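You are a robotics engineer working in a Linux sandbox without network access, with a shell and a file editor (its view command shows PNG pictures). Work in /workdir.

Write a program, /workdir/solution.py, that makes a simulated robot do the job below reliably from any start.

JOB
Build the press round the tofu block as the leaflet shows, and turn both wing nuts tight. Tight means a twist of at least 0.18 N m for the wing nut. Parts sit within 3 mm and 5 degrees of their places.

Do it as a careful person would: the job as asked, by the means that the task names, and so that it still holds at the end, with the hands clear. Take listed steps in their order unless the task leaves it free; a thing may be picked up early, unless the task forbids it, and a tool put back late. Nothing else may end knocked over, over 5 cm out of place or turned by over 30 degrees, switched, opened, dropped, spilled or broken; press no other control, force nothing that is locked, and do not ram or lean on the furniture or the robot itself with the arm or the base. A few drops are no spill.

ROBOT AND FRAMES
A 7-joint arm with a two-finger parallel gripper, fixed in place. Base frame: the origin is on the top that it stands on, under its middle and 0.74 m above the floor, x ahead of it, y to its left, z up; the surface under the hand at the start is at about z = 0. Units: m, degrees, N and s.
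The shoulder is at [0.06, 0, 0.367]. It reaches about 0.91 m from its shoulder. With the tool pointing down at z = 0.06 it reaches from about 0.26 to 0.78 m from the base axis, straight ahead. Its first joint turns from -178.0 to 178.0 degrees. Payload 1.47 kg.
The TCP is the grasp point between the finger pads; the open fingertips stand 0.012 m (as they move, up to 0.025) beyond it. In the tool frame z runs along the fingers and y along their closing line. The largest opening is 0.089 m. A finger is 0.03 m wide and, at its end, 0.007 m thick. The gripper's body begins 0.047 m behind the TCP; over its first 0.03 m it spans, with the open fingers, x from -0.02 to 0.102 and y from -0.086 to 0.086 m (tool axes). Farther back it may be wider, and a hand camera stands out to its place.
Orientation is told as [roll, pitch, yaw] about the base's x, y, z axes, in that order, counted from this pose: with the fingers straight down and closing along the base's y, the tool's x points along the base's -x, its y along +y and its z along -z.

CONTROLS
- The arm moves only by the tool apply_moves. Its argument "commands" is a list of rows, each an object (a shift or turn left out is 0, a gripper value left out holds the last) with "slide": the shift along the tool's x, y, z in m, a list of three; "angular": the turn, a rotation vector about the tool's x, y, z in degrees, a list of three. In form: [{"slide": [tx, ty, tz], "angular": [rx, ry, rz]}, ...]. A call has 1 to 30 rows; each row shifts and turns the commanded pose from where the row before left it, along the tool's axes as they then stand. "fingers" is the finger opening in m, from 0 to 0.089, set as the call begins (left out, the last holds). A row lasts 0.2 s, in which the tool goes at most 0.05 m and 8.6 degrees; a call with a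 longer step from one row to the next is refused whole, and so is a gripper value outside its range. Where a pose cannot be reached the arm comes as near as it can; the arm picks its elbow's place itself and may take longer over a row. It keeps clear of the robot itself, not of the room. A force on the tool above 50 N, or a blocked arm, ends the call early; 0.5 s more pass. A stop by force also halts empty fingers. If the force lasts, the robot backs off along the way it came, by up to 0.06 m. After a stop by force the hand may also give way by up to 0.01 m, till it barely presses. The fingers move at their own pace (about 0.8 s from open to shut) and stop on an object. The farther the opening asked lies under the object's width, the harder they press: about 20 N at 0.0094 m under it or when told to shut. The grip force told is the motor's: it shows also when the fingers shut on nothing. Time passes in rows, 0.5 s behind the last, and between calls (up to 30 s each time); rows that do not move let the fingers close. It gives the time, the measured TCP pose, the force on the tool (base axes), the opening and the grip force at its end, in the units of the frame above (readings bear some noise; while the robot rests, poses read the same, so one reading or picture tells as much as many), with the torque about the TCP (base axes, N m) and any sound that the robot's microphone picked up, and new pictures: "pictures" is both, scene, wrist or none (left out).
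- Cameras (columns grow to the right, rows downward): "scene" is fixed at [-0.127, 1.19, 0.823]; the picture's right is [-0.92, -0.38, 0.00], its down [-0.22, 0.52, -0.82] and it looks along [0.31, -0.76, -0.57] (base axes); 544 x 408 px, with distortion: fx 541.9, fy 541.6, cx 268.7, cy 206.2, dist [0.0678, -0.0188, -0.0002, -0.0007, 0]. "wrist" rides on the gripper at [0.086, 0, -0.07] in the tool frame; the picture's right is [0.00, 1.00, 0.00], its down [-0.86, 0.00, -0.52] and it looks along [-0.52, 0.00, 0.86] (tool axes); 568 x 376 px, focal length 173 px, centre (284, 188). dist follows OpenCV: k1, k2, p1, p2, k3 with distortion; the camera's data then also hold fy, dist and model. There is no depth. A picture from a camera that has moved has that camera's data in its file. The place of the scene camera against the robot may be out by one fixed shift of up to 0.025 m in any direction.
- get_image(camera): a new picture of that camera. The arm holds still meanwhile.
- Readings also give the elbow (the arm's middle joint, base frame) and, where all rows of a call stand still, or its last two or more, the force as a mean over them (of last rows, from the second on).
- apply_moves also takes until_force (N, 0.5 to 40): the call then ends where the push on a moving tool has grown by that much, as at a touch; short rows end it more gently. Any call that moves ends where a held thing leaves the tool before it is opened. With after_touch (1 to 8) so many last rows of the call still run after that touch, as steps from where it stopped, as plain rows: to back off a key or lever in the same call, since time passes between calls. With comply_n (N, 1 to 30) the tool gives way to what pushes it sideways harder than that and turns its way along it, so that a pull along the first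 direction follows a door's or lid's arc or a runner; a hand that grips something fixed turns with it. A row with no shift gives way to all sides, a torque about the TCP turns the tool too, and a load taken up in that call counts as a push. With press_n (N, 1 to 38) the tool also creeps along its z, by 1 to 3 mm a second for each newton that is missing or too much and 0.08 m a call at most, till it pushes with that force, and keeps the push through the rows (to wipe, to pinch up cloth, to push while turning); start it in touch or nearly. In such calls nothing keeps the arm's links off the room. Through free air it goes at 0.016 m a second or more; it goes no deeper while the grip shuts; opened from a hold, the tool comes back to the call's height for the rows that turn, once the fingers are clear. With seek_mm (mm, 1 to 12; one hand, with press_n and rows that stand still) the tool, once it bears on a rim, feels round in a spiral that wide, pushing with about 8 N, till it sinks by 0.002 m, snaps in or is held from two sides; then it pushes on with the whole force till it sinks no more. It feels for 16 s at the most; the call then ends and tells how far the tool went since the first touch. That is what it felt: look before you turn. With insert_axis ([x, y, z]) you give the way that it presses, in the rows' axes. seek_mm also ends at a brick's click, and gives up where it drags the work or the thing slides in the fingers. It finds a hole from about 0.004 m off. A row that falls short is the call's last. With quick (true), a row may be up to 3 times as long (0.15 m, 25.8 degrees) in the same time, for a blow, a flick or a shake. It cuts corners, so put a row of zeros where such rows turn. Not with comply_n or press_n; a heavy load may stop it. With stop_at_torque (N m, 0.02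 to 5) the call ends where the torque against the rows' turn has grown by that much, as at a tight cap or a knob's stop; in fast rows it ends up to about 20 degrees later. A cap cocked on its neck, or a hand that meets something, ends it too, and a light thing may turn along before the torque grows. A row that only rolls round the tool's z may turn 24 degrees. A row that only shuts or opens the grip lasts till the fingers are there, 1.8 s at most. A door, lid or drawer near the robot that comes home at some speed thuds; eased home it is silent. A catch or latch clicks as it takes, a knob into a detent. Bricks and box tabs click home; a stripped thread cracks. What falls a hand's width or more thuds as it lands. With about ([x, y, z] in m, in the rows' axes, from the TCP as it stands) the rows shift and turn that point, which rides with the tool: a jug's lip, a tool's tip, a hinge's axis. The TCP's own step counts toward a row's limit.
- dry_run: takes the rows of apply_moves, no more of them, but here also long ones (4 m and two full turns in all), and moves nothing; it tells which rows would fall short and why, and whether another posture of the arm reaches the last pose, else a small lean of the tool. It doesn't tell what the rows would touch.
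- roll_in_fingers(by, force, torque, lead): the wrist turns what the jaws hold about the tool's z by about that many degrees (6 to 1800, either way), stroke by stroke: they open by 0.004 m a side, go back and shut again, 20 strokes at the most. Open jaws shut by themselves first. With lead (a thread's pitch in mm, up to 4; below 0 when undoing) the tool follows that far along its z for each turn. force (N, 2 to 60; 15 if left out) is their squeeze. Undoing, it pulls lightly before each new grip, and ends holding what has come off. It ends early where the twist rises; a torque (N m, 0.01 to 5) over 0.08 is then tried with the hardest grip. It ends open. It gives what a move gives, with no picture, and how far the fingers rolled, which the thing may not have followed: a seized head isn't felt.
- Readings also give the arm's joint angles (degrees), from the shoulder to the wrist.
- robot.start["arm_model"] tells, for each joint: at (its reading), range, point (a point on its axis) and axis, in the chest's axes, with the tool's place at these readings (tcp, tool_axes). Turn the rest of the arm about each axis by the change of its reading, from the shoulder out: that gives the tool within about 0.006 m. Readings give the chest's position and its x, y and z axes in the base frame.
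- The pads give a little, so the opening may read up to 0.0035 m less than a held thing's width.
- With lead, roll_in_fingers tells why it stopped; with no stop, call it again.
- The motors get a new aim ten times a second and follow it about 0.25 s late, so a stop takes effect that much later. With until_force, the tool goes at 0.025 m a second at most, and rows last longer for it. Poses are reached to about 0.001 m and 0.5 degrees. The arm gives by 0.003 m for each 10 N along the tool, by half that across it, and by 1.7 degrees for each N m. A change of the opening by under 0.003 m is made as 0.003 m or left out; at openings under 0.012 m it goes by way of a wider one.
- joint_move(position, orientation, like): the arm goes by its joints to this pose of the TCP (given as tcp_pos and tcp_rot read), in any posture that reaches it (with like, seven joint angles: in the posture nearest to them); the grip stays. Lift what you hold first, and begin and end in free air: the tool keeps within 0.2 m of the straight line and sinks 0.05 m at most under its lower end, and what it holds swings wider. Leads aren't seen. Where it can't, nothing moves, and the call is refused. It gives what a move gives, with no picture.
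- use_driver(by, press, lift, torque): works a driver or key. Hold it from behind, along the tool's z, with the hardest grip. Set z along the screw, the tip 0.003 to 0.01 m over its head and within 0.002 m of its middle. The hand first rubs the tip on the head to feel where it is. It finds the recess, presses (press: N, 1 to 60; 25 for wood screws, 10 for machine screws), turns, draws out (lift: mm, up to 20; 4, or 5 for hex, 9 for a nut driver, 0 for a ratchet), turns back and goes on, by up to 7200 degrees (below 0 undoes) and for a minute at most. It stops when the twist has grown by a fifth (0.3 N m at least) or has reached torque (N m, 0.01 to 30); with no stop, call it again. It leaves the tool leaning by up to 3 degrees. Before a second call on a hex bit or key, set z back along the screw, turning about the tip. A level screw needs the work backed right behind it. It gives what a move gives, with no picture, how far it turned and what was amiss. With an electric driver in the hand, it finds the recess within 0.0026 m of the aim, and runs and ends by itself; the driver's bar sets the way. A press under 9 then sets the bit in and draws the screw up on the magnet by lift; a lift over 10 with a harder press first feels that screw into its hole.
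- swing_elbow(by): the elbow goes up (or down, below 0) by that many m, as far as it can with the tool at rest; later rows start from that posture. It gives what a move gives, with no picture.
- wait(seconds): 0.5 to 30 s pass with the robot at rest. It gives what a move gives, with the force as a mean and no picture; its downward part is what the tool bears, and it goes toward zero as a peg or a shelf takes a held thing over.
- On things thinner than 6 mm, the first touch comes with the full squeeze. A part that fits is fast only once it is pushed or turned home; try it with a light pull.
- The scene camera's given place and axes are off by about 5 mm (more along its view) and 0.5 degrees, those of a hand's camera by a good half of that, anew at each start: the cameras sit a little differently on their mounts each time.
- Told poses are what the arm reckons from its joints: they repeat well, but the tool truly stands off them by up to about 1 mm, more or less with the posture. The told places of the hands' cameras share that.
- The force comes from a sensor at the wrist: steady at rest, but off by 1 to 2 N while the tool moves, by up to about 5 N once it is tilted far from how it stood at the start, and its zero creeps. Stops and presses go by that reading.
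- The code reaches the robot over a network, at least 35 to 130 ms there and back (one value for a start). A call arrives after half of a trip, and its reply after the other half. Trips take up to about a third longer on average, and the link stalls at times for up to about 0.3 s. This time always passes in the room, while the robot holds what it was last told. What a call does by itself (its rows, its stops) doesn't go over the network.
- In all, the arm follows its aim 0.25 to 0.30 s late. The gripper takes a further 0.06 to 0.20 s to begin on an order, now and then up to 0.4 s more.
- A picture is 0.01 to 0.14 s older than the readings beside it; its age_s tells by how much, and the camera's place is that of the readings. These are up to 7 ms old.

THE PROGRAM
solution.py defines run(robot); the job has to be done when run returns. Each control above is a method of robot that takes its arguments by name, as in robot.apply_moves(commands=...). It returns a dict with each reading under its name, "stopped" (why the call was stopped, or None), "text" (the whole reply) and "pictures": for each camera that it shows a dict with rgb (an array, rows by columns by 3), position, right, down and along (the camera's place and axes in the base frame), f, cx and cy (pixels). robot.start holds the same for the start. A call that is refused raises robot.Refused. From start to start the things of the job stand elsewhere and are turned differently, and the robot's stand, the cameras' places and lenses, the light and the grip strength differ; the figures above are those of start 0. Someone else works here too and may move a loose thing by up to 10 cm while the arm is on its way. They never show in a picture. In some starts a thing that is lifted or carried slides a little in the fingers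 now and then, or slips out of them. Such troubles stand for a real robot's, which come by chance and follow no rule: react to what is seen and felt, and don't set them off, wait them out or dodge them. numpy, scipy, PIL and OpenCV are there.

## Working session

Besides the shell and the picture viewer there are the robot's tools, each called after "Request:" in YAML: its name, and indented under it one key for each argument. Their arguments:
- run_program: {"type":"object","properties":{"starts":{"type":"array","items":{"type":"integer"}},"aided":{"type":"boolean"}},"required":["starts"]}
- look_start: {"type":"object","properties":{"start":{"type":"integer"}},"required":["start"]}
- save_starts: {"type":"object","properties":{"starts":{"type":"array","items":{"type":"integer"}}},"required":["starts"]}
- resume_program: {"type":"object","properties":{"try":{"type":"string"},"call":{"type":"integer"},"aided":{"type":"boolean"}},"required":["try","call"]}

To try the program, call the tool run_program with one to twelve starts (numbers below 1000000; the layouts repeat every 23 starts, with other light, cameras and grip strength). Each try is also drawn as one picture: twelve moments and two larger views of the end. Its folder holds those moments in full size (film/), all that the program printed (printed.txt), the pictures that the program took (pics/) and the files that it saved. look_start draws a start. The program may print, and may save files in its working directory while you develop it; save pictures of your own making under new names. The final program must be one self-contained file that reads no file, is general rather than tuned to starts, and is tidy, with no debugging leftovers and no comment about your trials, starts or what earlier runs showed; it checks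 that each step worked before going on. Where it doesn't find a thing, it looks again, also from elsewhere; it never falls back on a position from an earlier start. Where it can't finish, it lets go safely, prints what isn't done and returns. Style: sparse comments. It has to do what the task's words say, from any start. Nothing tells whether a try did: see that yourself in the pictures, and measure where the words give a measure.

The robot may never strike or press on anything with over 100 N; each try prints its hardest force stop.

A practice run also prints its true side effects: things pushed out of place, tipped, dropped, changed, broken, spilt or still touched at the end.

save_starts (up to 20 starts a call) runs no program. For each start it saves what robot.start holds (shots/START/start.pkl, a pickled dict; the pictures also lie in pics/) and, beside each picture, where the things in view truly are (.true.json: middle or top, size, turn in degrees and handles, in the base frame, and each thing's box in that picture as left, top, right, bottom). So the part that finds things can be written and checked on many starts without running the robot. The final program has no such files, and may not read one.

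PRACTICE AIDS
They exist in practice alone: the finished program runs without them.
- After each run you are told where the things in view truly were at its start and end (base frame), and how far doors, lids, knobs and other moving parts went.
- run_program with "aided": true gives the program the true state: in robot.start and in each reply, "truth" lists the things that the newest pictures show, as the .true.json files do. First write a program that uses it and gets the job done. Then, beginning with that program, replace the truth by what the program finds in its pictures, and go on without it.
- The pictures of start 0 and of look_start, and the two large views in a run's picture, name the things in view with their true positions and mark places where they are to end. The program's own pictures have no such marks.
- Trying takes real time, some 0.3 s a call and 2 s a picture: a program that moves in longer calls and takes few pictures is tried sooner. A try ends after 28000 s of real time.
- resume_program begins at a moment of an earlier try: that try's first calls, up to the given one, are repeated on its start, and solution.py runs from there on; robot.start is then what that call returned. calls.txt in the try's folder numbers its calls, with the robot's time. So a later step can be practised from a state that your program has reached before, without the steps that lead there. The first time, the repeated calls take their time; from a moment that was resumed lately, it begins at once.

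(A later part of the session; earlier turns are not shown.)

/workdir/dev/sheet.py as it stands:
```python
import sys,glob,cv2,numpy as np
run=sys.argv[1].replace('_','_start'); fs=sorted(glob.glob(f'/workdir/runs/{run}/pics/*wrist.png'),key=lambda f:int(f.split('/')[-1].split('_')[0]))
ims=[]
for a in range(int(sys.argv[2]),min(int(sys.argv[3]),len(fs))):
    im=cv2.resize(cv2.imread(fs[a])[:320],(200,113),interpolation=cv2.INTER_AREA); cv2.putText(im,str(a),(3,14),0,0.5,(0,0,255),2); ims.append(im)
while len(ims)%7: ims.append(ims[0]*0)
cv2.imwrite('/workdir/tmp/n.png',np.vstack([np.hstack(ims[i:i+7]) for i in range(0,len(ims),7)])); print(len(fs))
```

```bash
cd /workdir && cat src/f_plan.py
```

```text
# ---------------------------------------------------------------- choosing grasps

CRUISE = 0.21
CLOSE_IN = 0.17  # the reach at which the hand gets in the way of the arm's own column
LEVEL = 30  # the tilt up to which a part counts as upright
RIGHTS_ITSELF = {NUT: 32, COLLAR: 40, TOFU: 48, BAR: 52, LID: 56}  # the tilt from which a part falls upright
STOP, SHOVE, SHAKY = 12, 1.5, 5  # the costs of putting a part down anew, of pushing it aside and of a doubtful grip
WARY, BOLD = 0.2, 0.04  # the distance to keep from the leaflet and the wall, as a share of the height
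LAST_RESORT = 100  # the cost of a shove that only makes room
WRIST_SKIN = unit(np.vstack([box(1, 1, 1), np.eye(3), -np.eye(3)])) * 0.065


def overhead(tool, z=CRUISE):
    """The pose at the travelling height from which the tool comes down to a pose."""
    return Pose(around_shoulder(heading(tool.p - SHOULDER), min(reach_of(tool.p), 0.66), max(z, tool.p[2])), tool.R)


class Room:
    """The things on the bench as upright blocks, to keep the hand clear of them."""

    def __init__(self, bench, but=None, caution=WARY):
        self.bench, self.caution, self.blocks = bench, caution, []
        self.slopes = [thing for thing in bench.fixtures if thing.kind is BACKDROP]
        for kind, pose in bench.things(but):
            for piece in [] if kind is BACKDROP else [kind.corners] if kind is NUT else kind.pieces:
                middle, size, yaw = cv2.minAreaRect(np.float32(pose(piece)[:, :2]))
                top = Pose([*middle, pose(piece)[:, 2].max()], turn(Z, yaw))
                self.blocks.append((top.inv(), np.array([*size, 0]) / 2))

    def gap(self, points, enough=0.015):
        """The least distance of the points from any thing, up to enough."""
        middle, extent = (points.min(0) + points.max(0)) / 2, np.linalg.norm(np.ptp(points[:, :2], axis=0)) / 2
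        for frame, half in self.blocks:
            if np.linalg.norm(frame(middle)[:2]) < extent + half.sum() + enough:
                local = frame(points[points[:, 2] < enough - frame.p[2]])
                local[:, :2] = np.abs(local[:, :2])
                enough = np.linalg.norm(np.maximum(local - half, 0), axis=1).min(initial=enough)
        margins = points[:, 2] * self.caution
        return min([enough] + [(kind.distance(pose.inv()(points)) - margins).min() for kind, pose in self.slopes])

    def cost(self, tool, *openings):
        """How awkward a pose of the hand is; infinite where it can't be taken."""
        joints, strain = posture(tool)
        if strain >= 1 or reach_of(tool.p - 0.33 * tool.z) > max(0.52, reach_of(tool.p) + 0.13):
            return np.inf
        wrist = WRIST_SKIN - WRIST[0] * Z - WRIST[1] * turn(Z, -joints[6])[:, 0]
        points = tool(np.vstack([finger_skin(round(opening / MM)) for opening in openings] + [HOUSING, wrist]))
        low = points[points[:, 2] < 0.012]
        gap = self.gap(points)
        if gap < 1.5 * MM or np.any(low[:, 2] < self.bench.floor(low, MM) - 0.5 * MM):
            return np.inf
        return 2 * strain ** 6 + (4 * MM / gap) ** 1.5 + (CLOSE_IN / reach_of(tool.p - 0.15 * tool.z)) ** 12


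class Grasp:
    """A pose of the tool on a part, in the part's frame. A direct one is fit for bringing the part to its seat."""

    def __init__(self, tool, width, play, cost, direct):
        self.tool, self.width, self.opening = tool, width * MM, (width + play) * MM
        self.cost, self.direct = cost, direct


class Shove(Grasp):
    """The pose from which the shut fingers move a part along a stroke, which is given in the base frame.

    They push it from behind, or drag it by bearing on its top."""

    def __init__(self, tool, stroke, cost, drag):
        super().__init__(tool, 0, 0, SHOVE + cost, False)
        self.stroke, self.drag = stroke, drag


def pinch(point, camera_side, width, depth, pitch=0, lean=0):
    """The tool with its fingertips depth mm beyond a point, at an opening of width mm."""
    R = pointing_down(point, camera_side).R @ turn(X, lean) @ turn(Y, pitch)
    return Pose(point - R[:, 2] * (fingertip(width * MM) - depth * MM), R)


@functools.cache
def upright_grasps(kind):
    def family(width, play, depths, pitches=(0,), shifts=(0,), sides=(0, 180), extra=0.0):
        for side, depth, pitch, shift in itertools.product(sides, depths, pitches, shifts):
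            cost = extra + min((pitch / 25) ** 2, abs(pitch) / 20) + abs(shift) / 25 + (depths[0] - depth) / 8
            point = kind.high * Z + turn(Z, side) @ X * shift * MM
            direct = kind is not NUT or pitch == shift == 0
            yield Grasp(pinch(point, side, width, depth, pitch), width, play, cost, direct)

    if kind is TOFU:
        by_the_ends = [family(87.5, 1.5, (28 - abs(pitch) / 10,), (pitch,), (-pitch / 6,), (90, 270), 2)
                       for pitch in range(-50, 51, 5)]
        return [*family(55, 12, (28,), (0, -10, 10, -20, 20, 30), (0, -10, 10)), *itertools.chain(*by_the_ends)]
    if kind is LONG_SIDE:
        shifts = 0, -15, 15, -30, 30
        return [*family(10, 12, (14,), shifts=shifts), *family(10, 12, (11.5,), (-12, 12), shifts, extra=0.2)]
    if kind is SHORT_SIDE:
        return [*family(10, 10, (10,), (-20, 20, -26, 26), (0, -4, 4, -8, 8))]
    if kind is LID:
        return [*family(26, 14, (18, 13), (0, -15, 15, -30, 30)),
                *family(56, 14, (18, 13), (0, -15, 15, -30, 30), sides=(90, 270), extra=0.5)]
    if kind is BAR:
        return [*family(30, 14, (13, 10), (0, -10, 10), (0, -15, 15, -30, 30))]
    if kind is COLLAR:
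        return [*family(24, 12, (10,), shifts=(0, -7, 7), sides=range(0, 360, 15)),
                *family(24, 12, (8,), (-10, 10), sides=range(0, 360, 15), extra=0.5)]
    return [*family(42, 12, (18, 13, 9), (0, -15, 15), (0, -8, 8), sides=(90, 270))]


def closing_lines(kind, pose):
    """The lines along which the fingers could close on a part, each with whether it runs diagonally."""
    if kind in (NUT, COLLAR):
        start = heading(pose.z if LEVEL < pose.tilt < 180 - LEVEL else pose.x)
        lines = [(yaw % 180 > 0, turn(Z, start + yaw) @ Y) for yaw in range(0, 360, 15)]
        if kind is NUT and 0.15 < abs(pose.x[2]) < 0.75:  # Level pads tend to spin out a nut that rests on one wing.
            lines += [(False, sign * unit(pose.x * [1, 1, 0.36])) for sign in SIGNS]
        return lines
    return [(False, sign * axis) for axis in pose.R.T for sign in SIGNS if abs(axis[2]) < 0.75]


def rate_pinch(points, flat_faces):
    """How two pads meet a part whose surface points are given in mm from the middle of the fingertips.

    Returns a cost for meeting it askew, at a slope or barely, the middle of the grip and its width."""
    def between_pads(margin):
        return points[(np.abs(points[:, 0]) < 15 + margin) & (points[:, 2] < max(margin, -1))]

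    within = between_pads(-2)
    if len(within) < 10 or np.ptp(within[:, 1]) > 78 or points[np.abs(points[:, 0]) < 35, 2].min() < -62:
        return np.inf, 0, 0
    near, far = (within[y > y.max() - 0.7][:, ::2] for y in (within[:, 1], -within[:, 1]))
    width = np.ptp(within[:, 1])
    skew = np.degrees(np.arctan2(np.linalg.norm(near.mean(0) - far.mean(0)), width))
    slope = np.ptp(between_pads(2)[:, 1]) - width
    barely = 8 / min(len(near), len(far)) if flat_faces else np.abs([near[:, 0].mean(), far[:, 0].mean()]).max() / 12
    cost = (skew / (15 if flat_faces else 12)) ** 2 + (slope / 1.5) ** 2 + barely ** 4
    return cost, within[:, 1].max() - width / 2, width


def lying_grasps(kind, pose, floor):
    """Grasps on a part however it lies."""
    surface, small = pose(kind.surface), kind in (NUT, COLLAR)
    shifts = np.arange(-20, 21, 4) * MM if small else np.linspace(-0.9, 0.9, 13) * kind.radius
    pitches = (0, -4, 4, -15, 15, -30, 30) if small else range(-60, 61, 15)
    for (diagonal, line), shift in itertools.product(closing_lines(kind, pose), shifts):
        up = unit(Z - line * line[2])
        frame = Pose(pose.p, np.stack([np.cross(line, up), line, up], 1)) @ Pose(shift * X)
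        column = frame.inv()(surface)
        column = column[np.abs(column[:, 0]) < 15 * MM]
        if not len(column) or np.ptp(column[:, 1]) > 0.095:
            continue
        low, high = column.min(0), column.max(0)
        level = max(low[2] - 6 * MM, high[2] - {COLLAR: 18, TOFU: 28, BAR: 22}.get(kind, 45) * MM)
        retreat = fingertip(high[1] - low[1]) - fingertip(high[1] - low[1] + 10 * MM)
        soles = np.vstack([box(15, (low[1] / MM - out, high[1] / MM + out), (-back / MM,))
                           for out, back in ((0, 0), (7, 0), (12, retreat))])
        for pitch in pitches:
            tips = frame @ pointing_down(Z * (level + 15 * MM * np.sin(np.radians(abs(pitch)))), 0)
            tips = tips @ Pose(R=turn(Y, pitch))
            corners = tips(soles)
            tips = tips.shifted(up * max(0, (floor(corners, 2 * MM) - corners[:, 2]).max()) / up[2])
            cost, middle, width = rate_pinch(tips.inv()(surface) / MM, not small)
            if cost < 8:
                tool = pose.inv() @ tips @ Pose([0, middle * MM, -fingertip(width * MM)])
                shaky = diagonal or (small and width * MM < 1.8 * kind.high[0])
                cost += 2 * SHAKY * shaky + abs(shift) / 0.05 + (abs(pitch) / 4 if small else (pitch / 60) ** 2)
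                yield Grasp(tool, width, 10, cost, False)


def ways_down(kind, grasp):
    """How a part held so can be put down to advantage: what that costs, which of its directions is up when it is
    let go, and which is up once it has come to rest."""
    halfway = {LONG_SIDE: (X, -X), SHORT_SIDE: (X, -X), NUT: (Y, -Y)}.get(kind, ())
    stances = [(0, Z)] + [(0, -Z)] * (kind in REVERSIBLE) + [(STOP, up) for up in halfway]
    hand = grasp.tool(np.vstack([finger_skin(round(grasp.width / MM)), HOUSING]))
    for cost, up in stances:
        slant, most = angle_between(up, -grasp.tool.z), 0 if cost else RIGHTS_ITSELF.get(kind, 0)
        tipped = [(tilt, turn(np.cross(grasp.tool.z, up), tilt) @ up)
                  for tilt in range(0, most + 1, 4) if 0 <= slant - tilt < 75]
        clear = [(cost + tilt / 10 + ((slant - tilt) / 60) ** 4, tip, up) for tilt, tip in tipped
                 if (hand @ tip).min() > (kind.corners @ tip).min() - 2 * MM]
        yield from sorted(clear, key=first)[:5]


class Planner:
    """Finds how to take a part so that it gets to one of its seats, if need be by way of a stop on the bench.

    It shuns the poses of the tool that have led to mishaps."""

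    def __init__(self, bench, thing, mishaps=(), caution=WARY):
        self.bench, self.thing, self.kind, self.room = bench, thing, thing.kind, Room(bench, thing, caution)
        self.mishaps, self.best_seat = mishaps, functools.cache(self._best_seat)

    def distrust(self, tool):
        return 4 * sum(bad.angle(tool) < 8 and bad.distance(tool) < 0.01 for bad in self.mishaps)

    def hand_cost(self, tool, *openings):
        return self.room.cost(tool, *openings) + self.distrust(tool)

    def _best_seat(self, grasp):
        """The cost and the pose of the easiest free seat for a part held so."""
        turns = range(0, 360, 15 if self.kind in (COLLAR, NUT) else 180)
        seats = self.bench.seats_under(self.thing) or self.bench.free_seats(self.kind)
        poses = [seat @ Pose(R=turn(Z, yaw)) for seat in seats for yaw in turns]
        tools = [self.bench.base.pose @ pose @ grasp.tool for pose in poses]
        costs = np.array([self.room.cost(tool, grasp.opening) for tool in tools])
        if self.kind is NUT:  # All of a half turn has to be clear, and within the range of the last joint.
            costs = np.max([np.roll(costs.reshape(len(seats), -1), i, 1) for i in range(-1, 14)], 0).ravel()
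            costs += [posture(tool @ Pose(R=turn(Z, 90)), 105)[1] ** 24 for tool in tools]
        costs += [self.distrust(tool) for tool in tools]
        return costs.min(), poses[costs.argmin()]

    def spots(self):
        """Level, empty places on and between the boards, nearby and at an easy reach."""
        corners = np.vstack([pose(kind.corners) for kind, pose in self.bench.boards + [self.bench.base]])
        area = cv2.convexHull(np.float32(corners[:, :2]))
        scored = []
        for spot in level_grid(self.bench.base.pose.p, 0, 0.025, 24).reshape(-1, 3):
            levels = self.bench.floor(spot + circle(0, 45, 0, 12))
            if cv2.pointPolygonTest(area, spot[:2], False) > 0 and levels.min() == levels.max() < 0.02:
                gap, way = self.room.gap(spot[None], 0.15), np.linalg.norm((spot - self.thing.pose.p)[:2])
                score = gap - abs(reach_of(spot) - 0.4) / 2 - way / 6
                scored += [(score, Pose(spot + levels[0] * Z))] * int(gap > 0.035)
        return [pose.p for _, pose in itertools.islice(apart(scored, 0.06), 4 if self.kind.radius < 0.03 else 8)]

    def fits_there(self, pose):
        points = pose(self.kind.surface[::3])
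        return np.ptp(self.bench.floor(points)) == 0 and self.room.gap(points) > 0.012

    def best_grasp(self, pose, bias=lambda tool: 0, best=np.inf):
        """The cost and the grasp that is best for the part at a pose."""
        def onward(grasp):
            seated = self.best_seat(grasp)[0] if grasp.direct else np.inf
            if seated < STOP:
                return seated
            unturned = STOP + 2 if self.kind in RIGHTS_ITSELF else 3 * STOP
            return min(seated, STOP + min(map(first, ways_down(self.kind, grasp)), default=unturned))

        chosen, upright = None, upright_grasps(self.kind) if pose.tilt < 2 * LEVEL else []
        for least, choice in (0, upright), (STOP, lying_grasps(self.kind, pose, self.bench.floor)):
            if least >= best:
                break
            for cost, grasp in sorted(((grasp.cost + bias(pose @ grasp.tool), grasp) for grasp in choice), key=first):
                if cost + least >= best:
                    break
                cost += 0 if grasp.direct else onward(grasp)
                if cost < best:
                    cost += self.hand_cost(pose @ grasp.tool, grasp.width, grasp.opening)
                if cost < best and grasp.direct:
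                    cost += onward(grasp)
                if cost < best:
                    best, chosen = cost, grasp
        return best, chosen

    def shoves(self, pose, lane, length):
        """The ways in which the fingers can move the part along a lane's x axis."""
        ahead = (lane.inv() @ pose)(self.kind.surface)
        ahead = ahead[np.abs(ahead[:, 1]) < 17 * MM]
        for side in -90, 0, 90, 180:
            fingers = pinch(0 * Z, side, 0, 0)(finger_skin(0))
            sole = fingers[fingers[:, 2] < MM]
            back = ahead[:, 0].min() - fingers[fingers[:, 2] < ahead[:, 2].max(), 0].max() - 4 * MM
            floor = max(self.bench.floor(lane(sole + x * X), 2 * MM).max() for x in (back, back + 1.5 * length))
            for lift in 1.5 * MM, 14 * MM:
                met = ahead[ahead[:, 2] > floor + lift + 3 * MM, 0]
                if len(met):
                    tool = pose.inv() @ lane @ pinch(np.array([back, 0, floor + lift]), side, 0, 0)
                    stroke = lane.x * (met.min() - sole[:, 0].max() - back + length)
                    yield Shove(tool, stroke, (side % 180 == 0) + 50 * lift, False)
            for lead in (0, 0.6 * ahead[:, 0].max()) if self.kind not in (NUT, TOFU) else ():
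                under = ahead[np.all(np.abs(ahead - lead * X)[:, :2] < sole[:, :2].max(0), axis=1), 2]
                if len(under):
                    tool = pose.inv() @ lane @ pinch(np.array([lead, 0, under.max()]), side, 0, 0)
                    yield Shove(tool, lane.x * length, 0.5, True)

    def slides(self, pose):
        """The free lanes from a pose: how cramped the part would be at each one's end, its pose there, and shoves."""
        kind, floor, surface = self.kind, self.bench.floor, pose(self.kind.surface[::3])
        others = self.bench.things(self.thing)
        least = np.clip(clearance(surface, others) - 1.5 * MM, -4 * MM, MM)
        on_wing_tips = kind is NUT and pose.tilt > 160  # It topples when it is pushed across its wings.
        for yaw in (-105, -90, -75, 75, 90, 105) if on_wing_tips else range(0, 360, 15):
            lane = Pose(pose.p * [1, 1, 0], turn(Z, heading(pose.x) + yaw))
            for length in (0.025, 0.04, 0.06) + (0.085, 0.11, 0.14, 0.17, 0.2) * int(kind.radius > 0.05):
                track = np.vstack([surface + lane.x * (length - short) for short in (0, 0.008, 0.016)])
                if clearance(track, others) < least or np.any(track[:, 2] < floor(track) - 4 * MM):
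                    break
                moved = pose.shifted(lane.x * length)
                end = kind.resting(kind.levelled(moved), floor(moved.p))
                end = end if clearance(end(kind.surface[::3]), others) > 0 else moved
                around = np.vstack([end(kind.corners) + offset for offset in circle(0, 25, 0, 8)])
                cramped = 8 * np.mean(floor(around) > floor(end.p)) - 50 * self.room.gap(around, 0.04)
                cramped += 3 * length ** 0.5 + 10 * max(0, reach_of(end.p) - 0.55)
                yield cramped, end, self.shoves(pose, lane, length)

    def first_move(self, pose, bias=lambda tool: 0):
        """The cost and the best grasp, or a shove where that leads to a surer one and topples nothing."""
        best, chosen = self.best_grasp(pose, bias)
        sound = chosen and chosen.cost + self.distrust(pose @ chosen.tool) < SHAKY and best < 2 * STOP
        if sound or (self.kind in (LONG_SIDE, SHORT_SIDE) and abs(pose.y[2]) < 0.1):
            return best, chosen
        options = [(cramped + shove.cost + bias(pose @ shove.tool) + self.distrust(pose @ shove.tool), shove, end)
                   for cramped, end, shoves in self.slides(pose) for shove in shoves]
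        rated = []
        for _, shove, end in sorted(options, key=first):
            if end in rated or len(rated) >= (4 if best < LAST_RESORT else 24):
                continue
            tool = pose @ shove.tool
            strain = max(self.hand_cost(tool.shifted(share * shove.stroke), 0) for share in (0, 0.5, 1))
            cost = shove.cost + bias(tool) + strain / 2
            if cost < np.inf:
                rated.append(end)
                onward, grasp = self.best_grasp(end, best=best - cost - 0.5)
                cost += onward if grasp else LAST_RESORT + 0.2 / end.distance(pose)
                if cost < best:
                    best, chosen = cost, shove
        if best >= LAST_RESORT and self.room.caution == WARY:
            return Planner(self.bench, self.thing, self.mishaps, BOLD).first_move(pose, bias)
        return best, chosen

    def stop(self, grasp, pose):
        """How to put down a part that is held at a pose, and how it will then rest."""
        ways, as_it_is = list(ways_down(self.kind, grasp)), (0, pose.R[2], pose.R[2])
        for choice in [way for way in ways if way[0] < STOP], [way for way in ways if way[0] >= STOP], [as_it_is]:
            options = []
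            for spot, yaw, (cost, *ups) in itertools.product(self.spots, range(0, 360, 15), choice):
                put = turn(Z, yaw) @ swing(ups[0], Z)
                put, rest = (self.kind.resting(Pose(spot, R), spot[2]) for R in (put, swing(put @ ups[1], Z) @ put))
                if self.fits_there(rest):
                    cost += self.hand_cost(put.shifted(2 * MM * Z) @ grasp.tool, grasp.opening)
                    cost += 2 * put.distance(pose) + put.angle(pose) / 180
                    options.append((cost, put, right_way_up(self.kind, rest)))
            best, chosen = np.inf, None
            for cost, put, rest in sorted(options, key=first)[:20]:
                cost += self.room.cost(overhead(put @ grasp.tool), grasp.opening)
                onward, next_grasp = self.best_grasp(rest, best=best - cost) if cost < best else (0, None)
                if next_grasp:
                    best, chosen = cost + onward, (put, rest)
            if chosen:
                return chosen
        raise Failed(f"there is no place to put the {self.kind.name} down")
```

```bash
cd /workdir && cat src/h_build.py
```

```text
# ---------------------------------------------------------------- building

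ENTRY = {TOFU: 8, LONG_SIDE: 8, SHORT_SIDE: 54, LID: 18, BAR: 36, COLLAR: 20, NUT: 8}  # mm over the seat
HOME = {LONG_SIDE: 3.5, SHORT_SIDE: 13}
THREAD_PITCH = 1.25 * MM
THREAD_START, WING_GRIP, CLEAR_OF_WINGS = 149.7 * MM, 4.2 * MM, 54 * MM
TIGHT = 0.3  # N m, with a margin over the 0.18 asked for


class Builder(Scout):
    def __init__(self, robot):
        super().__init__(robot)
        self.held = self.grasp = self.in_hand = None
        self.target, self.mishaps, self.as_planned = self.arm.pose, [], True

    def room(self):
        return Room(self.bench, self.held) if self.held else super().room()

    def outline(self):
        load = [self.in_hand(self.held.kind.surface[::5])] if self.held else []
        return np.vstack([super().outline(), *load])

    def rise(self, level=HIGH):
        super().rise(level)
        if self.held:
            self.check_grip()

    def planner(self, thing):
        return Planner(self.bench, thing, self.mishaps)

    def approach(self, thing, planner):
        """Brings the fingers over a part, looking at it from two heights. Returns the grasp."""
        arm, views, looks, last = self.arm, [], 0, None

        def bias(tool):
            return last.angle(tool) / 20 + last.distance(tool) / 0.03 if last else 0

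        def near_last(tool):
            return tool.angle(last) < 16 and tool.distance(last) < 0.012

        while len(views) < 7:
            plan = planner.first_move(thing.pose, bias)[1]
            if len(views) < 4 or (plan and near_last(thing.pose @ plan.tool)):
                grasp = plan
            if grasp is None:
                raise Lost(f"the {thing.kind.name} can't be gripped where it lies")
            tool = self.target = thing.pose @ grasp.tool
            if looks and not near_last(tool):
                looks = 0
            if looks == 2:
                return grasp
            tips = tool(finger_skin(round(grasp.opening / MM)))[:, 2].min()
            level_with_top, last = tool.shifted(way_out(tool) * (thing.top - tips)), tool
            if looks:
                arm.move(level_with_top.shifted(0.012 * Z), 5 * MM, until_force=6)
            else:
                self.travel(self.aloft(level_with_top), level_with_top, tool)
                arm.move(level_with_top.shifted(0.06 * Z), 0.02, fingers=grasp.opening, until_force=10)
            views, looks = views + [self.look()], looks + 1
            self.recognise(thing, views[-3:])
        raise Lost(f"the {thing.kind.name} can't be made out")

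    def reach_for(self, thing, grasp):
        """Lowers the fingers to a part. Where they are to end at the floor, they feel for it."""
        arm, tool = self.arm, thing.pose @ grasp.tool
        height = (arm.aim.p - tool.p) @ way_out(tool)
        arm.move(tool.shifted(way_out(tool) * (height - 6 * MM)), 5 * MM, fingers=grasp.opening)
        tips, open_tips = (tool(finger_skin(round(opening / MM))) for opening in (grasp.width, grasp.opening))
        spare = (tips[:, 2] - self.bench.floor(tips, -2 * MM)).min()
        if spare > 2 * MM:
            arm.line(tool, 2 * MM, until_force=4)
        elif arm.line(tool.shifted(MM * Z), 2 * MM, until_force=4):
            arm.shift(-7 * MM * Z, 0.7 * MM, until_force=3)
            arm.shift(Z * (open_tips[:, 2].min() - tips[:, 2].min() + max(spare, 0) - 0.5 * MM))
        if arm.pose.distance(tool) > 3 * MM:
            raise Failed(f"the fingers didn't get down to the {thing.kind.name}")

    def push(self, thing, shove):
        arm, start = self.arm, thing.pose @ shove.tool
        if shove.drag:
            if arm.line(start.shifted(4 * MM * Z), 2 * MM, until_force=3, fingers=0):
                arm.shift(-0.012 * Z, 0.7 * MM, until_force=3)
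            arm.shift(shove.stroke, 4 * MM, press_n=4)
            arm.aim = arm.pose
        else:
            self.reach_for(thing, shove)
            arm.shift(shove.stroke, 3 * MM, until_force=5)
            arm.shift(-8 * MM * unit(shove.stroke), 3 * MM, until_force=5)
        thing.pose = thing.pose.shifted(arm.pose.p - start.p)
        self.mishaps.append(start)
        self.recover(thing)

    def take(self, thing, grasp):
        arm, kind = self.arm, thing.kind
        if kind is TOFU:
            self.squeeze_gently(grasp)
        else:
            arm.grip(grasp.width - 0.014)
        if arm.opening > grasp.width + 5 * MM:
            arm.grip(grasp.opening)
            raise Failed(f"the fingers didn't shut on the {kind.name}")
        if arm.opening < 2 * MM:
            raise Lost(f"the fingers shut on no {kind.name}")
        self.held, self.in_hand = thing, arm.pose.inv() @ thing.pose
        self.grasp, self.as_planned = grasp, kind is TOFU or arm.opening > grasp.width - 5 * MM
        arm.shift(0.016 * Z, 4 * MM, until_force=15)
        if arm.force[2] < -6:
            arm.line(thing.pose @ self.in_hand.inv(), 2 * MM)
            self.release()
            raise Failed(f"the {kind.name} doesn't come up")
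        self.inspect_grip(self.look())

    def squeeze_gently(self, grasp):
        """The fingers may chatter on the soft block and shake it loose. Grips anew till its weight hangs calmly."""
        arm, tool = self.arm, self.arm.aim
        loose, snug = min(grasp.width + MM, WIDE_OPEN), grasp.width - max(7.6 * MM, grasp.width / 8)
        raised = tool.shifted((fingertip(snug) - fingertip(loose) + 0.3 * MM) * Z)
        for _ in range(8):
            arm.rest(6, fingers=loose)
            unloaded = arm.force[2]
            arm.follow([raised] * 6, fingers=snug)
            squeeze = arm.squeeze if arm.shift(4 * MM * Z) else 0
            if squeeze > 1.5 and arm.rest(3) and abs(arm.squeeze - squeeze) < 1.5 and unloaded - arm.force[2] > 0.8:
                return
            arm.grip(grasp.opening)
            arm.line(tool, 2 * MM, until_force=4)
        raise Lost("the tofu doesn't come up")

    def holding(self):
        if self.held and self.arm.squeeze <= 1:
            self.arm.rest(3)  # On a soft thing the reading can dip for a moment.
        return bool(self.held) and self.arm.squeeze > 1 and self.arm.opening > 2 * MM

    def check_grip(self):
        if not self.holding():
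            raise Lost(f"the {self.held.kind.name} isn't in the fingers")

    def inspect_grip(self, view):
        """Finds how the held part sits between the pads."""
        thing, tool = self.held, self.arm.pose
        self.check_grip()
        thing.pose = tool @ self.in_hand
        pose, score = fit_in_hand(*thing, view)
        if score > SURE and thing.kind is not TOFU:
            thing.pose, self.in_hand = pose, tool.inv() @ pose
        return score

    def present_grasp(self):
        width, direct = self.arm.opening, self.grasp.direct and self.as_planned
        return Grasp(self.in_hand.inv(), width / MM, (self.grasp.opening - width) / MM, 0, direct)

    def release(self):
        self.held.pose, self.held = self.arm.pose @ self.in_hand, None
        self.arm.grip(self.grasp.opening)

    def withdraw(self):
        self.arm.shift(0.035 * way_out(self.arm.aim), 0.01)

    def let_go(self):
        self.release()
        self.withdraw()

    def put_down(self):
        """Leaves the held part on the bench, so that it can be taken in a better way."""
        arm, thing = self.arm, self.held
        put, rest = self.planner(thing).stop(self.present_grasp(), arm.pose @ self.in_hand)
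        tool = self.target = put @ self.in_hand.inv()
        self.travel(tool.shifted(0.04 * Z), tool, level=LOW)
        self.inspect_grip(self.look())
        if thing.kind not in RIGHTS_ITSELF:
            arm.move((put @ self.in_hand.inv()).shifted(0.025 * Z))
        self.lower()
        self.let_go()
        thing.pose = rest

    def lower(self):
        pose = self.arm.pose @ self.in_hand
        drop = pose(self.held.kind.corners)[:, 2].min() - self.bench.floor(pose.p)
        if self.arm.shift((4 * MM - drop) * Z, 3 * MM, until_force=4):
            self.arm.shift(-9 * MM * Z, 0.7 * MM, until_force=2.5)

    def aim_at(self, seat, height):
        """The tool's pose that holds the part at a height over its seat."""
        return (self.bench.base.pose @ seat).shifted(height * Z) @ self.in_hand.inv()

    def carry(self, seat):
        kind = self.held.kind
        home = self.target = self.aim_at(seat, 0)
        above = self.aloft(self.aim_at(seat, ENTRY[kind] * MM + 0.03), LOW)
        self.travel(above, *(half_turn(home) if kind is NUT else [home]), inertia=1.5 if kind is TOFU else 0.1,
                    level=LOW)

    def come_close(self, seat):
        if self.arm.aim.angle(self.aim_at(seat, 0)) > 25:
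            self.travel(self.aloft(self.aim_at(seat, 0)), self.aim_at(seat, 0))
        self.arm.move(self.aim_at(seat, 0).at_height(self.arm.aim.p[2] - 0.01), 0.02)
        self.arm.move(self.aim_at(seat, (ENTRY[self.held.kind] + 7) * MM), 5 * MM, until_force=5)

    def line_up(self, seat, least=0.58):
        """Brings the held part to just over the place where it meets the press, looking at both on the way."""
        for step in self.carry, self.come_close:
            step(seat)
            view = self.look()
            self.inspect_grip(view)
            if self.track_base(view, [self.held]) < least:
                self.search_base([(self.held.kind, self.in_hand)])
                return self.line_up(seat, 0)

    def height_over(self, seat):
        return self.arm.pose.p[2] - self.aim_at(seat, 0).p[2]

    def touch_down(self, seat):
        """Lowers the held part toward its seat till it bears on something."""
        for level, stride in (ENTRY[self.held.kind] - 3, 0.8), (3, 1.5), (-8, 0.8):
            drop = self.height_over(seat) - level * MM
            if drop > 0 and not self.arm.shift(-drop * Z, stride * MM, until_force=3.5):
                break

    def insert(self, seat):
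        """Lowers the held part into its seat, feeling round for the way in where it meets a rim."""
        arm, kind = self.arm, self.held.kind
        arm.move(self.aim_at(seat, max(self.height_over(seat), (ENTRY[kind] + 3) * MM)), 2 * MM)
        for _ in range(5):
            self.touch_down(seat)
            if kind in (TOFU, NUT) or self.height_over(seat) < HOME.get(kind, 8) * MM:
                return
            arm.press_down(6, seek_mm=4)
            if self.height_over(seat) < HOME.get(kind, 8) * MM:
                return
        raise Failed(f"the {kind.name} didn't go in")

    def confirm(self, thing, seat):
        """Checks from the pictures that a part sits in its place."""
        bench, views = self.bench, []
        for side in None, 70, -70:
            views.append(self.look_at(thing.pose.p, side, 0.22) if side else self.look())
            if side:
                self.track_base(views[-1], [thing])
            score, pose = bench.fit_in_seat(thing.kind, seat, views, thing)
            if score > 0.4 and bench.seats_under(Thing(thing.kind, pose)) and pose.p[2] < seat.p[2] + 3.2 * MM:
                thing.pose = pose
                bench.loose.remove(thing)
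                bench.seated.append(thing)
                return score
        raise Failed(f"the {thing.kind.name} doesn't sit right")

    def start_thread(self):
        """Gives the held nut a quarter turn and pulls on it, at spots all round, till the thread has taken it."""
        arm, nut, above = self.arm, self.held, self.arm.aim.shifted(3 * MM * Z)
        for offset in circle(0, 1.7, 0, 6):
            arm.follow(helix(arm.aim, (arm.pose @ self.in_hand).p, 90, 8), press_n=3)
            arm.aim = arm.pose
            came_up = any(arm.shift(3 * MM * Z, 0.3 * MM, until_force=2.5) for _ in ("unload", "pull"))
            self.check_grip()
            if not came_up:
                self.release()
                nut.pose = nut.pose.at_height(THREAD_START)
                return
            arm.move(above.shifted(offset))
            arm.shift(-7 * MM * Z, 0.8 * MM, until_force=3.5)
        raise Failed("the wing nut didn't take the thread")

    def screw_down(self, nut, side):
        """Turns a started nut down its stud by the flats of its wings till it is tight.

        Each half turn begins with the camera toward the heading side."""
        arm, done = self.arm, (side - heading(nut.pose.x) + 20) % 180 - 20
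        start = pointing_down(nut.pose.p + (WING_GRIP + fingertip(0)) * Z, side - done)
        for _ in range(20):
            back = (heading(start.x) - heading(arm.aim.x) + 170) % 360 - 170
            arm.follow(helix(arm.aim, start.p, -back, 20 if arm.aim.distance(start) < MM else 8, 0))
            arm.move(start, 5 * MM, until_force=10)
            arm.grip(0)
            if arm.opening < MM:
                raise Lost("the wing nut isn't on its stud")
            if arm.opening > 8 * MM:
                start = start.shifted(1.5 * MM * Z)
            elif not arm.follow(helix(start, start.p, 180 - done, 4), stop_at_torque=0.08) and self.tighten():
                nut.pose = Pose(nut.pose.p, turn(Z, heading(arm.pose.x)))
                return arm.grip(CLEAR_OF_WINGS)
            else:
                done = (side - heading(arm.aim.x) + 20) % 180 - 20
                start = pointing_down(arm.aim.p, side - done)
            drag = arm.force
            arm.grip(CLEAR_OF_WINGS)
            start = start.shifted((drag - arm.force) * [1, 1, 0] * 0.07 * MM)
        raise Failed("the wing nut doesn't come tight")

    def tighten(self):
        """Turns on in small steps from where a stroke has ended early. Tells whether the nut has come tight."""
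        arm = self.arm
        if not arm.stopped:
            arm.grip(CLEAR_OF_WINGS)
            raise Failed("the wrist can't turn the wing nut from this side")
        for _ in range(22):
            if not arm.follow([arm.aim @ Pose(R=turn(Z, 2))]):
                break
            twist = arm.torque[2]
            arm.rest(1)
            if min(twist, arm.torque[2]) > TIGHT:
                return True
        return False

    def draw_out(self):
        """Lifts the held part gently till it is over the studs. Tells whether it came free."""
        arm = self.arm
        arm.shift(2 * MM * Z)
        arm.line(arm.aim.at_height(self.aloft(arm.aim).p[2]), 2 * MM, until_force=4)
        return not arm.stopped

    def recover(self, thing):
        """Frees the hand after a mishap, and plans where to look for the part."""
        at_press = self.bench.near_press(self.arm.pose.p)
        if self.holding() and (not at_press or self.draw_out()):
            return self.put_down()
        last_seen = thing.pose.p
        if self.held:
            self.release()
            slipped = thing.pose.p
            self.trail[:0] = slipped + 0.04 * unit(last_seen - slipped), (slipped + last_seen) / 2, last_seen
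            self.plan_search()
        else:
            self.agenda.insert(0, (last_seen, *SEARCHES[0]))
        if thing in self.bench.loose:
            self.bench.loose.remove(thing)
        self.rise()
        self.arm.grip(WIDE_OPEN)
        if at_press:
            self.search_base()

    def awkwardness(self, thing):
        cost, off_base = self.planner(thing).first_move(thing.pose)[0], self.bench.floor(thing.pose.p) < 0.02
        return cost >= LAST_RESORT, off_base, cost + 5 * thing.pose.distance(self.bench.base.pose)

    def finish(self, thing, seat, side):
        if thing.kind is NUT:
            self.screw_down(thing, side)
        self.withdraw()
        self.confirm(thing, seat)

    def attempt(self, thing):
        """Takes a part to its seat, or else to a place where it can be taken in a better way."""
        planner = self.planner(thing)
        if self.bench.seats_under(thing):
            grasp = upright_grasps(thing.kind)[0]
            seat = planner.best_seat(grasp)[1]
            home = self.target = self.bench.base.pose @ seat @ grasp.tool
            self.travel(home.at_height(self.aloft(home).p[2]), *half_turn(home) * (thing.kind is NUT))
            self.arm.grip(CLEAR_OF_WINGS)
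            return self.finish(thing, seat, heading(home.x))
        grasp = self.approach(thing, planner)
        if isinstance(grasp, Shove):
            return self.push(thing, grasp)
        self.reach_for(thing, grasp)
        self.take(thing, grasp)
        grasp = self.present_grasp()
        cost, seat = planner.best_seat(grasp) if grasp.direct else (np.inf, None)
        if cost == np.inf:
            return self.put_down()
        self.line_up(seat)
        self.insert(seat)
        side = heading(self.arm.aim.x)
        if thing.kind is NUT:
            self.start_thread()
        else:
            self.release()
        self.finish(thing, seat, side)

    def mount_part(self, kind):
        thing, self.trail = None, self.trail if any(map(self.bench.missing, SEATS)) else []
        self.plan_search()
        for _ in range(25):
            parts = self.find(kind)
            thing = thing if thing in parts else min(parts, key=self.awkwardness)
            for step in self.attempt, self.recover, self.recover:
                try:
                    step(thing)
                    break
                except Failed as trouble:
                    print(f"Trying again: {trouble}.")
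                    self.mishaps += [self.target] * (step == self.attempt)
                    self.bench.phantoms += [Thing(*thing)] * (isinstance(trouble, Lost) and not self.held)
            if thing in self.bench.seated:
                return
            if self.held:
                break
        raise Failed(f"the {kind.name} couldn't be fitted")


def helix(tool, axis, angle, step, pitch=THREAD_PITCH):
    """The way of a tool that turns a right-handed nut down an upright axis."""
    angles = np.linspace(0, angle, int(abs(angle) / step) + 2)[1:]
    return [tool.turned(turn(-Z, a), axis).shifted(-pitch * a / 360 * Z) for a in angles]


def half_turn(tool):
    """The poses through which a tool turns a nut in one stroke, with some room to spare at both ends."""
    return [tool @ Pose(R=turn(Z, angle)) for angle in (-15, 90, 195)]


def run(robot):
    builder = Builder(robot)
    try:
        builder.survey()
        while builder.bench.parts_left():
            builder.mount_part(builder.bench.parts_left()[0])
        print("The press is built and both wing nuts are tight.")
    except Failed as trouble:
        left = builder.bench.parts_left() if builder.bench else SEATS
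        print(f"Stopped: {trouble}. Not done: {', '.join(kind.name for kind in left)}.")
        if builder.holding():
            builder.lower()
            builder.let_go()
    with contextlib.suppress(Failed):
        builder.rise()
```

View /workdir/runs/097_start256/film.png

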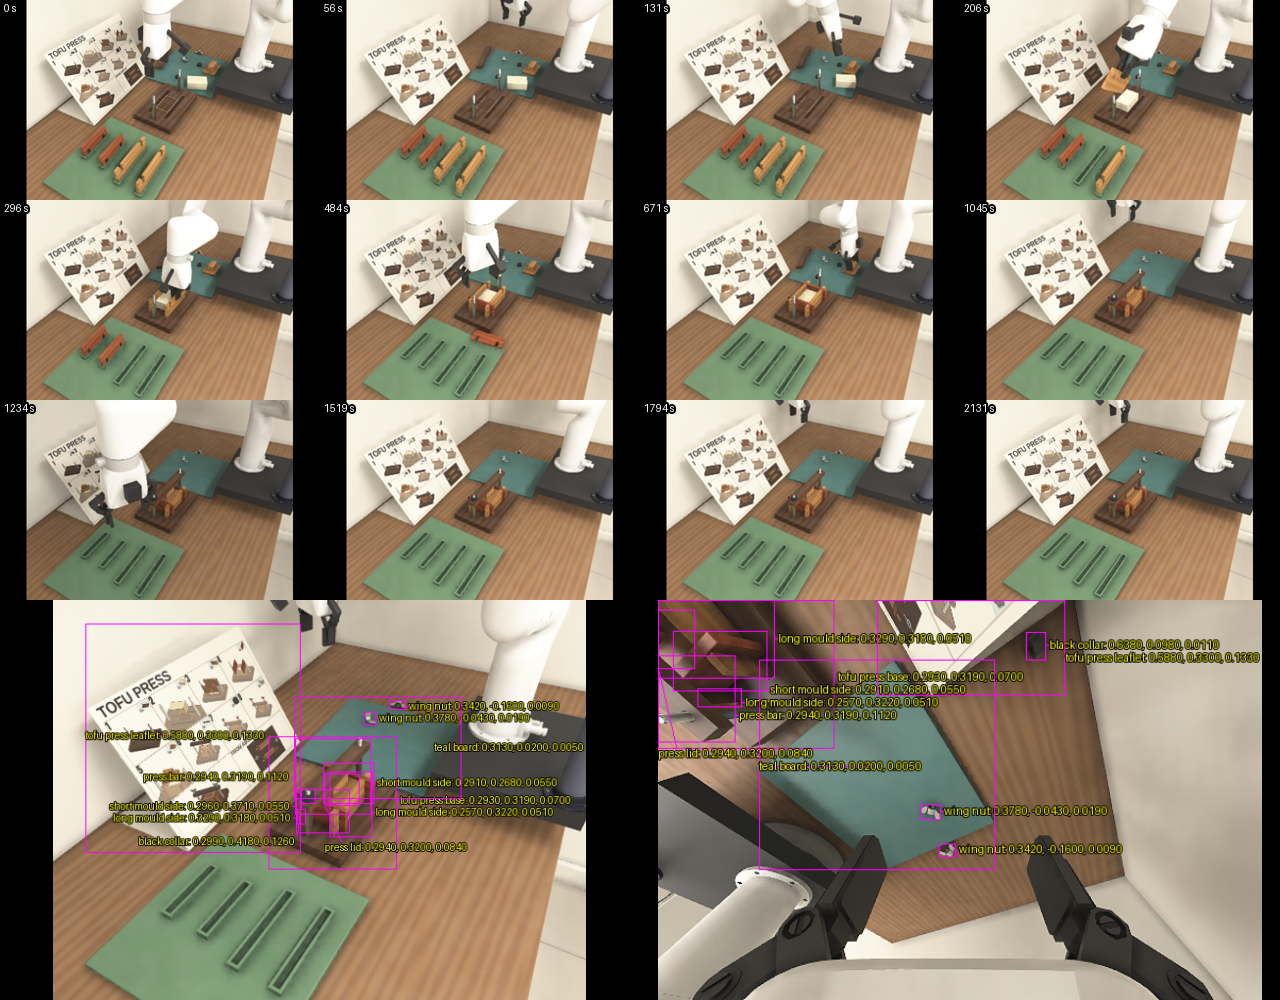

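```bash
cd /workdir && ls runs/097_start256/pics/*wrist.png | wc -l; grep -n "left the tool" runs/097_start256/calls.txt | cut -c1-250; head -5 runs/097_start256/calls.txt | cut -c1-300; python3 dev/sheet.py 097_256 56 126
```

```text
218
1 0.8 s apply_moves
2 2.5 s joint_move
3 2.6 s get_image
4 4.8 s joint_move
5 4.9 s get_image
218
```

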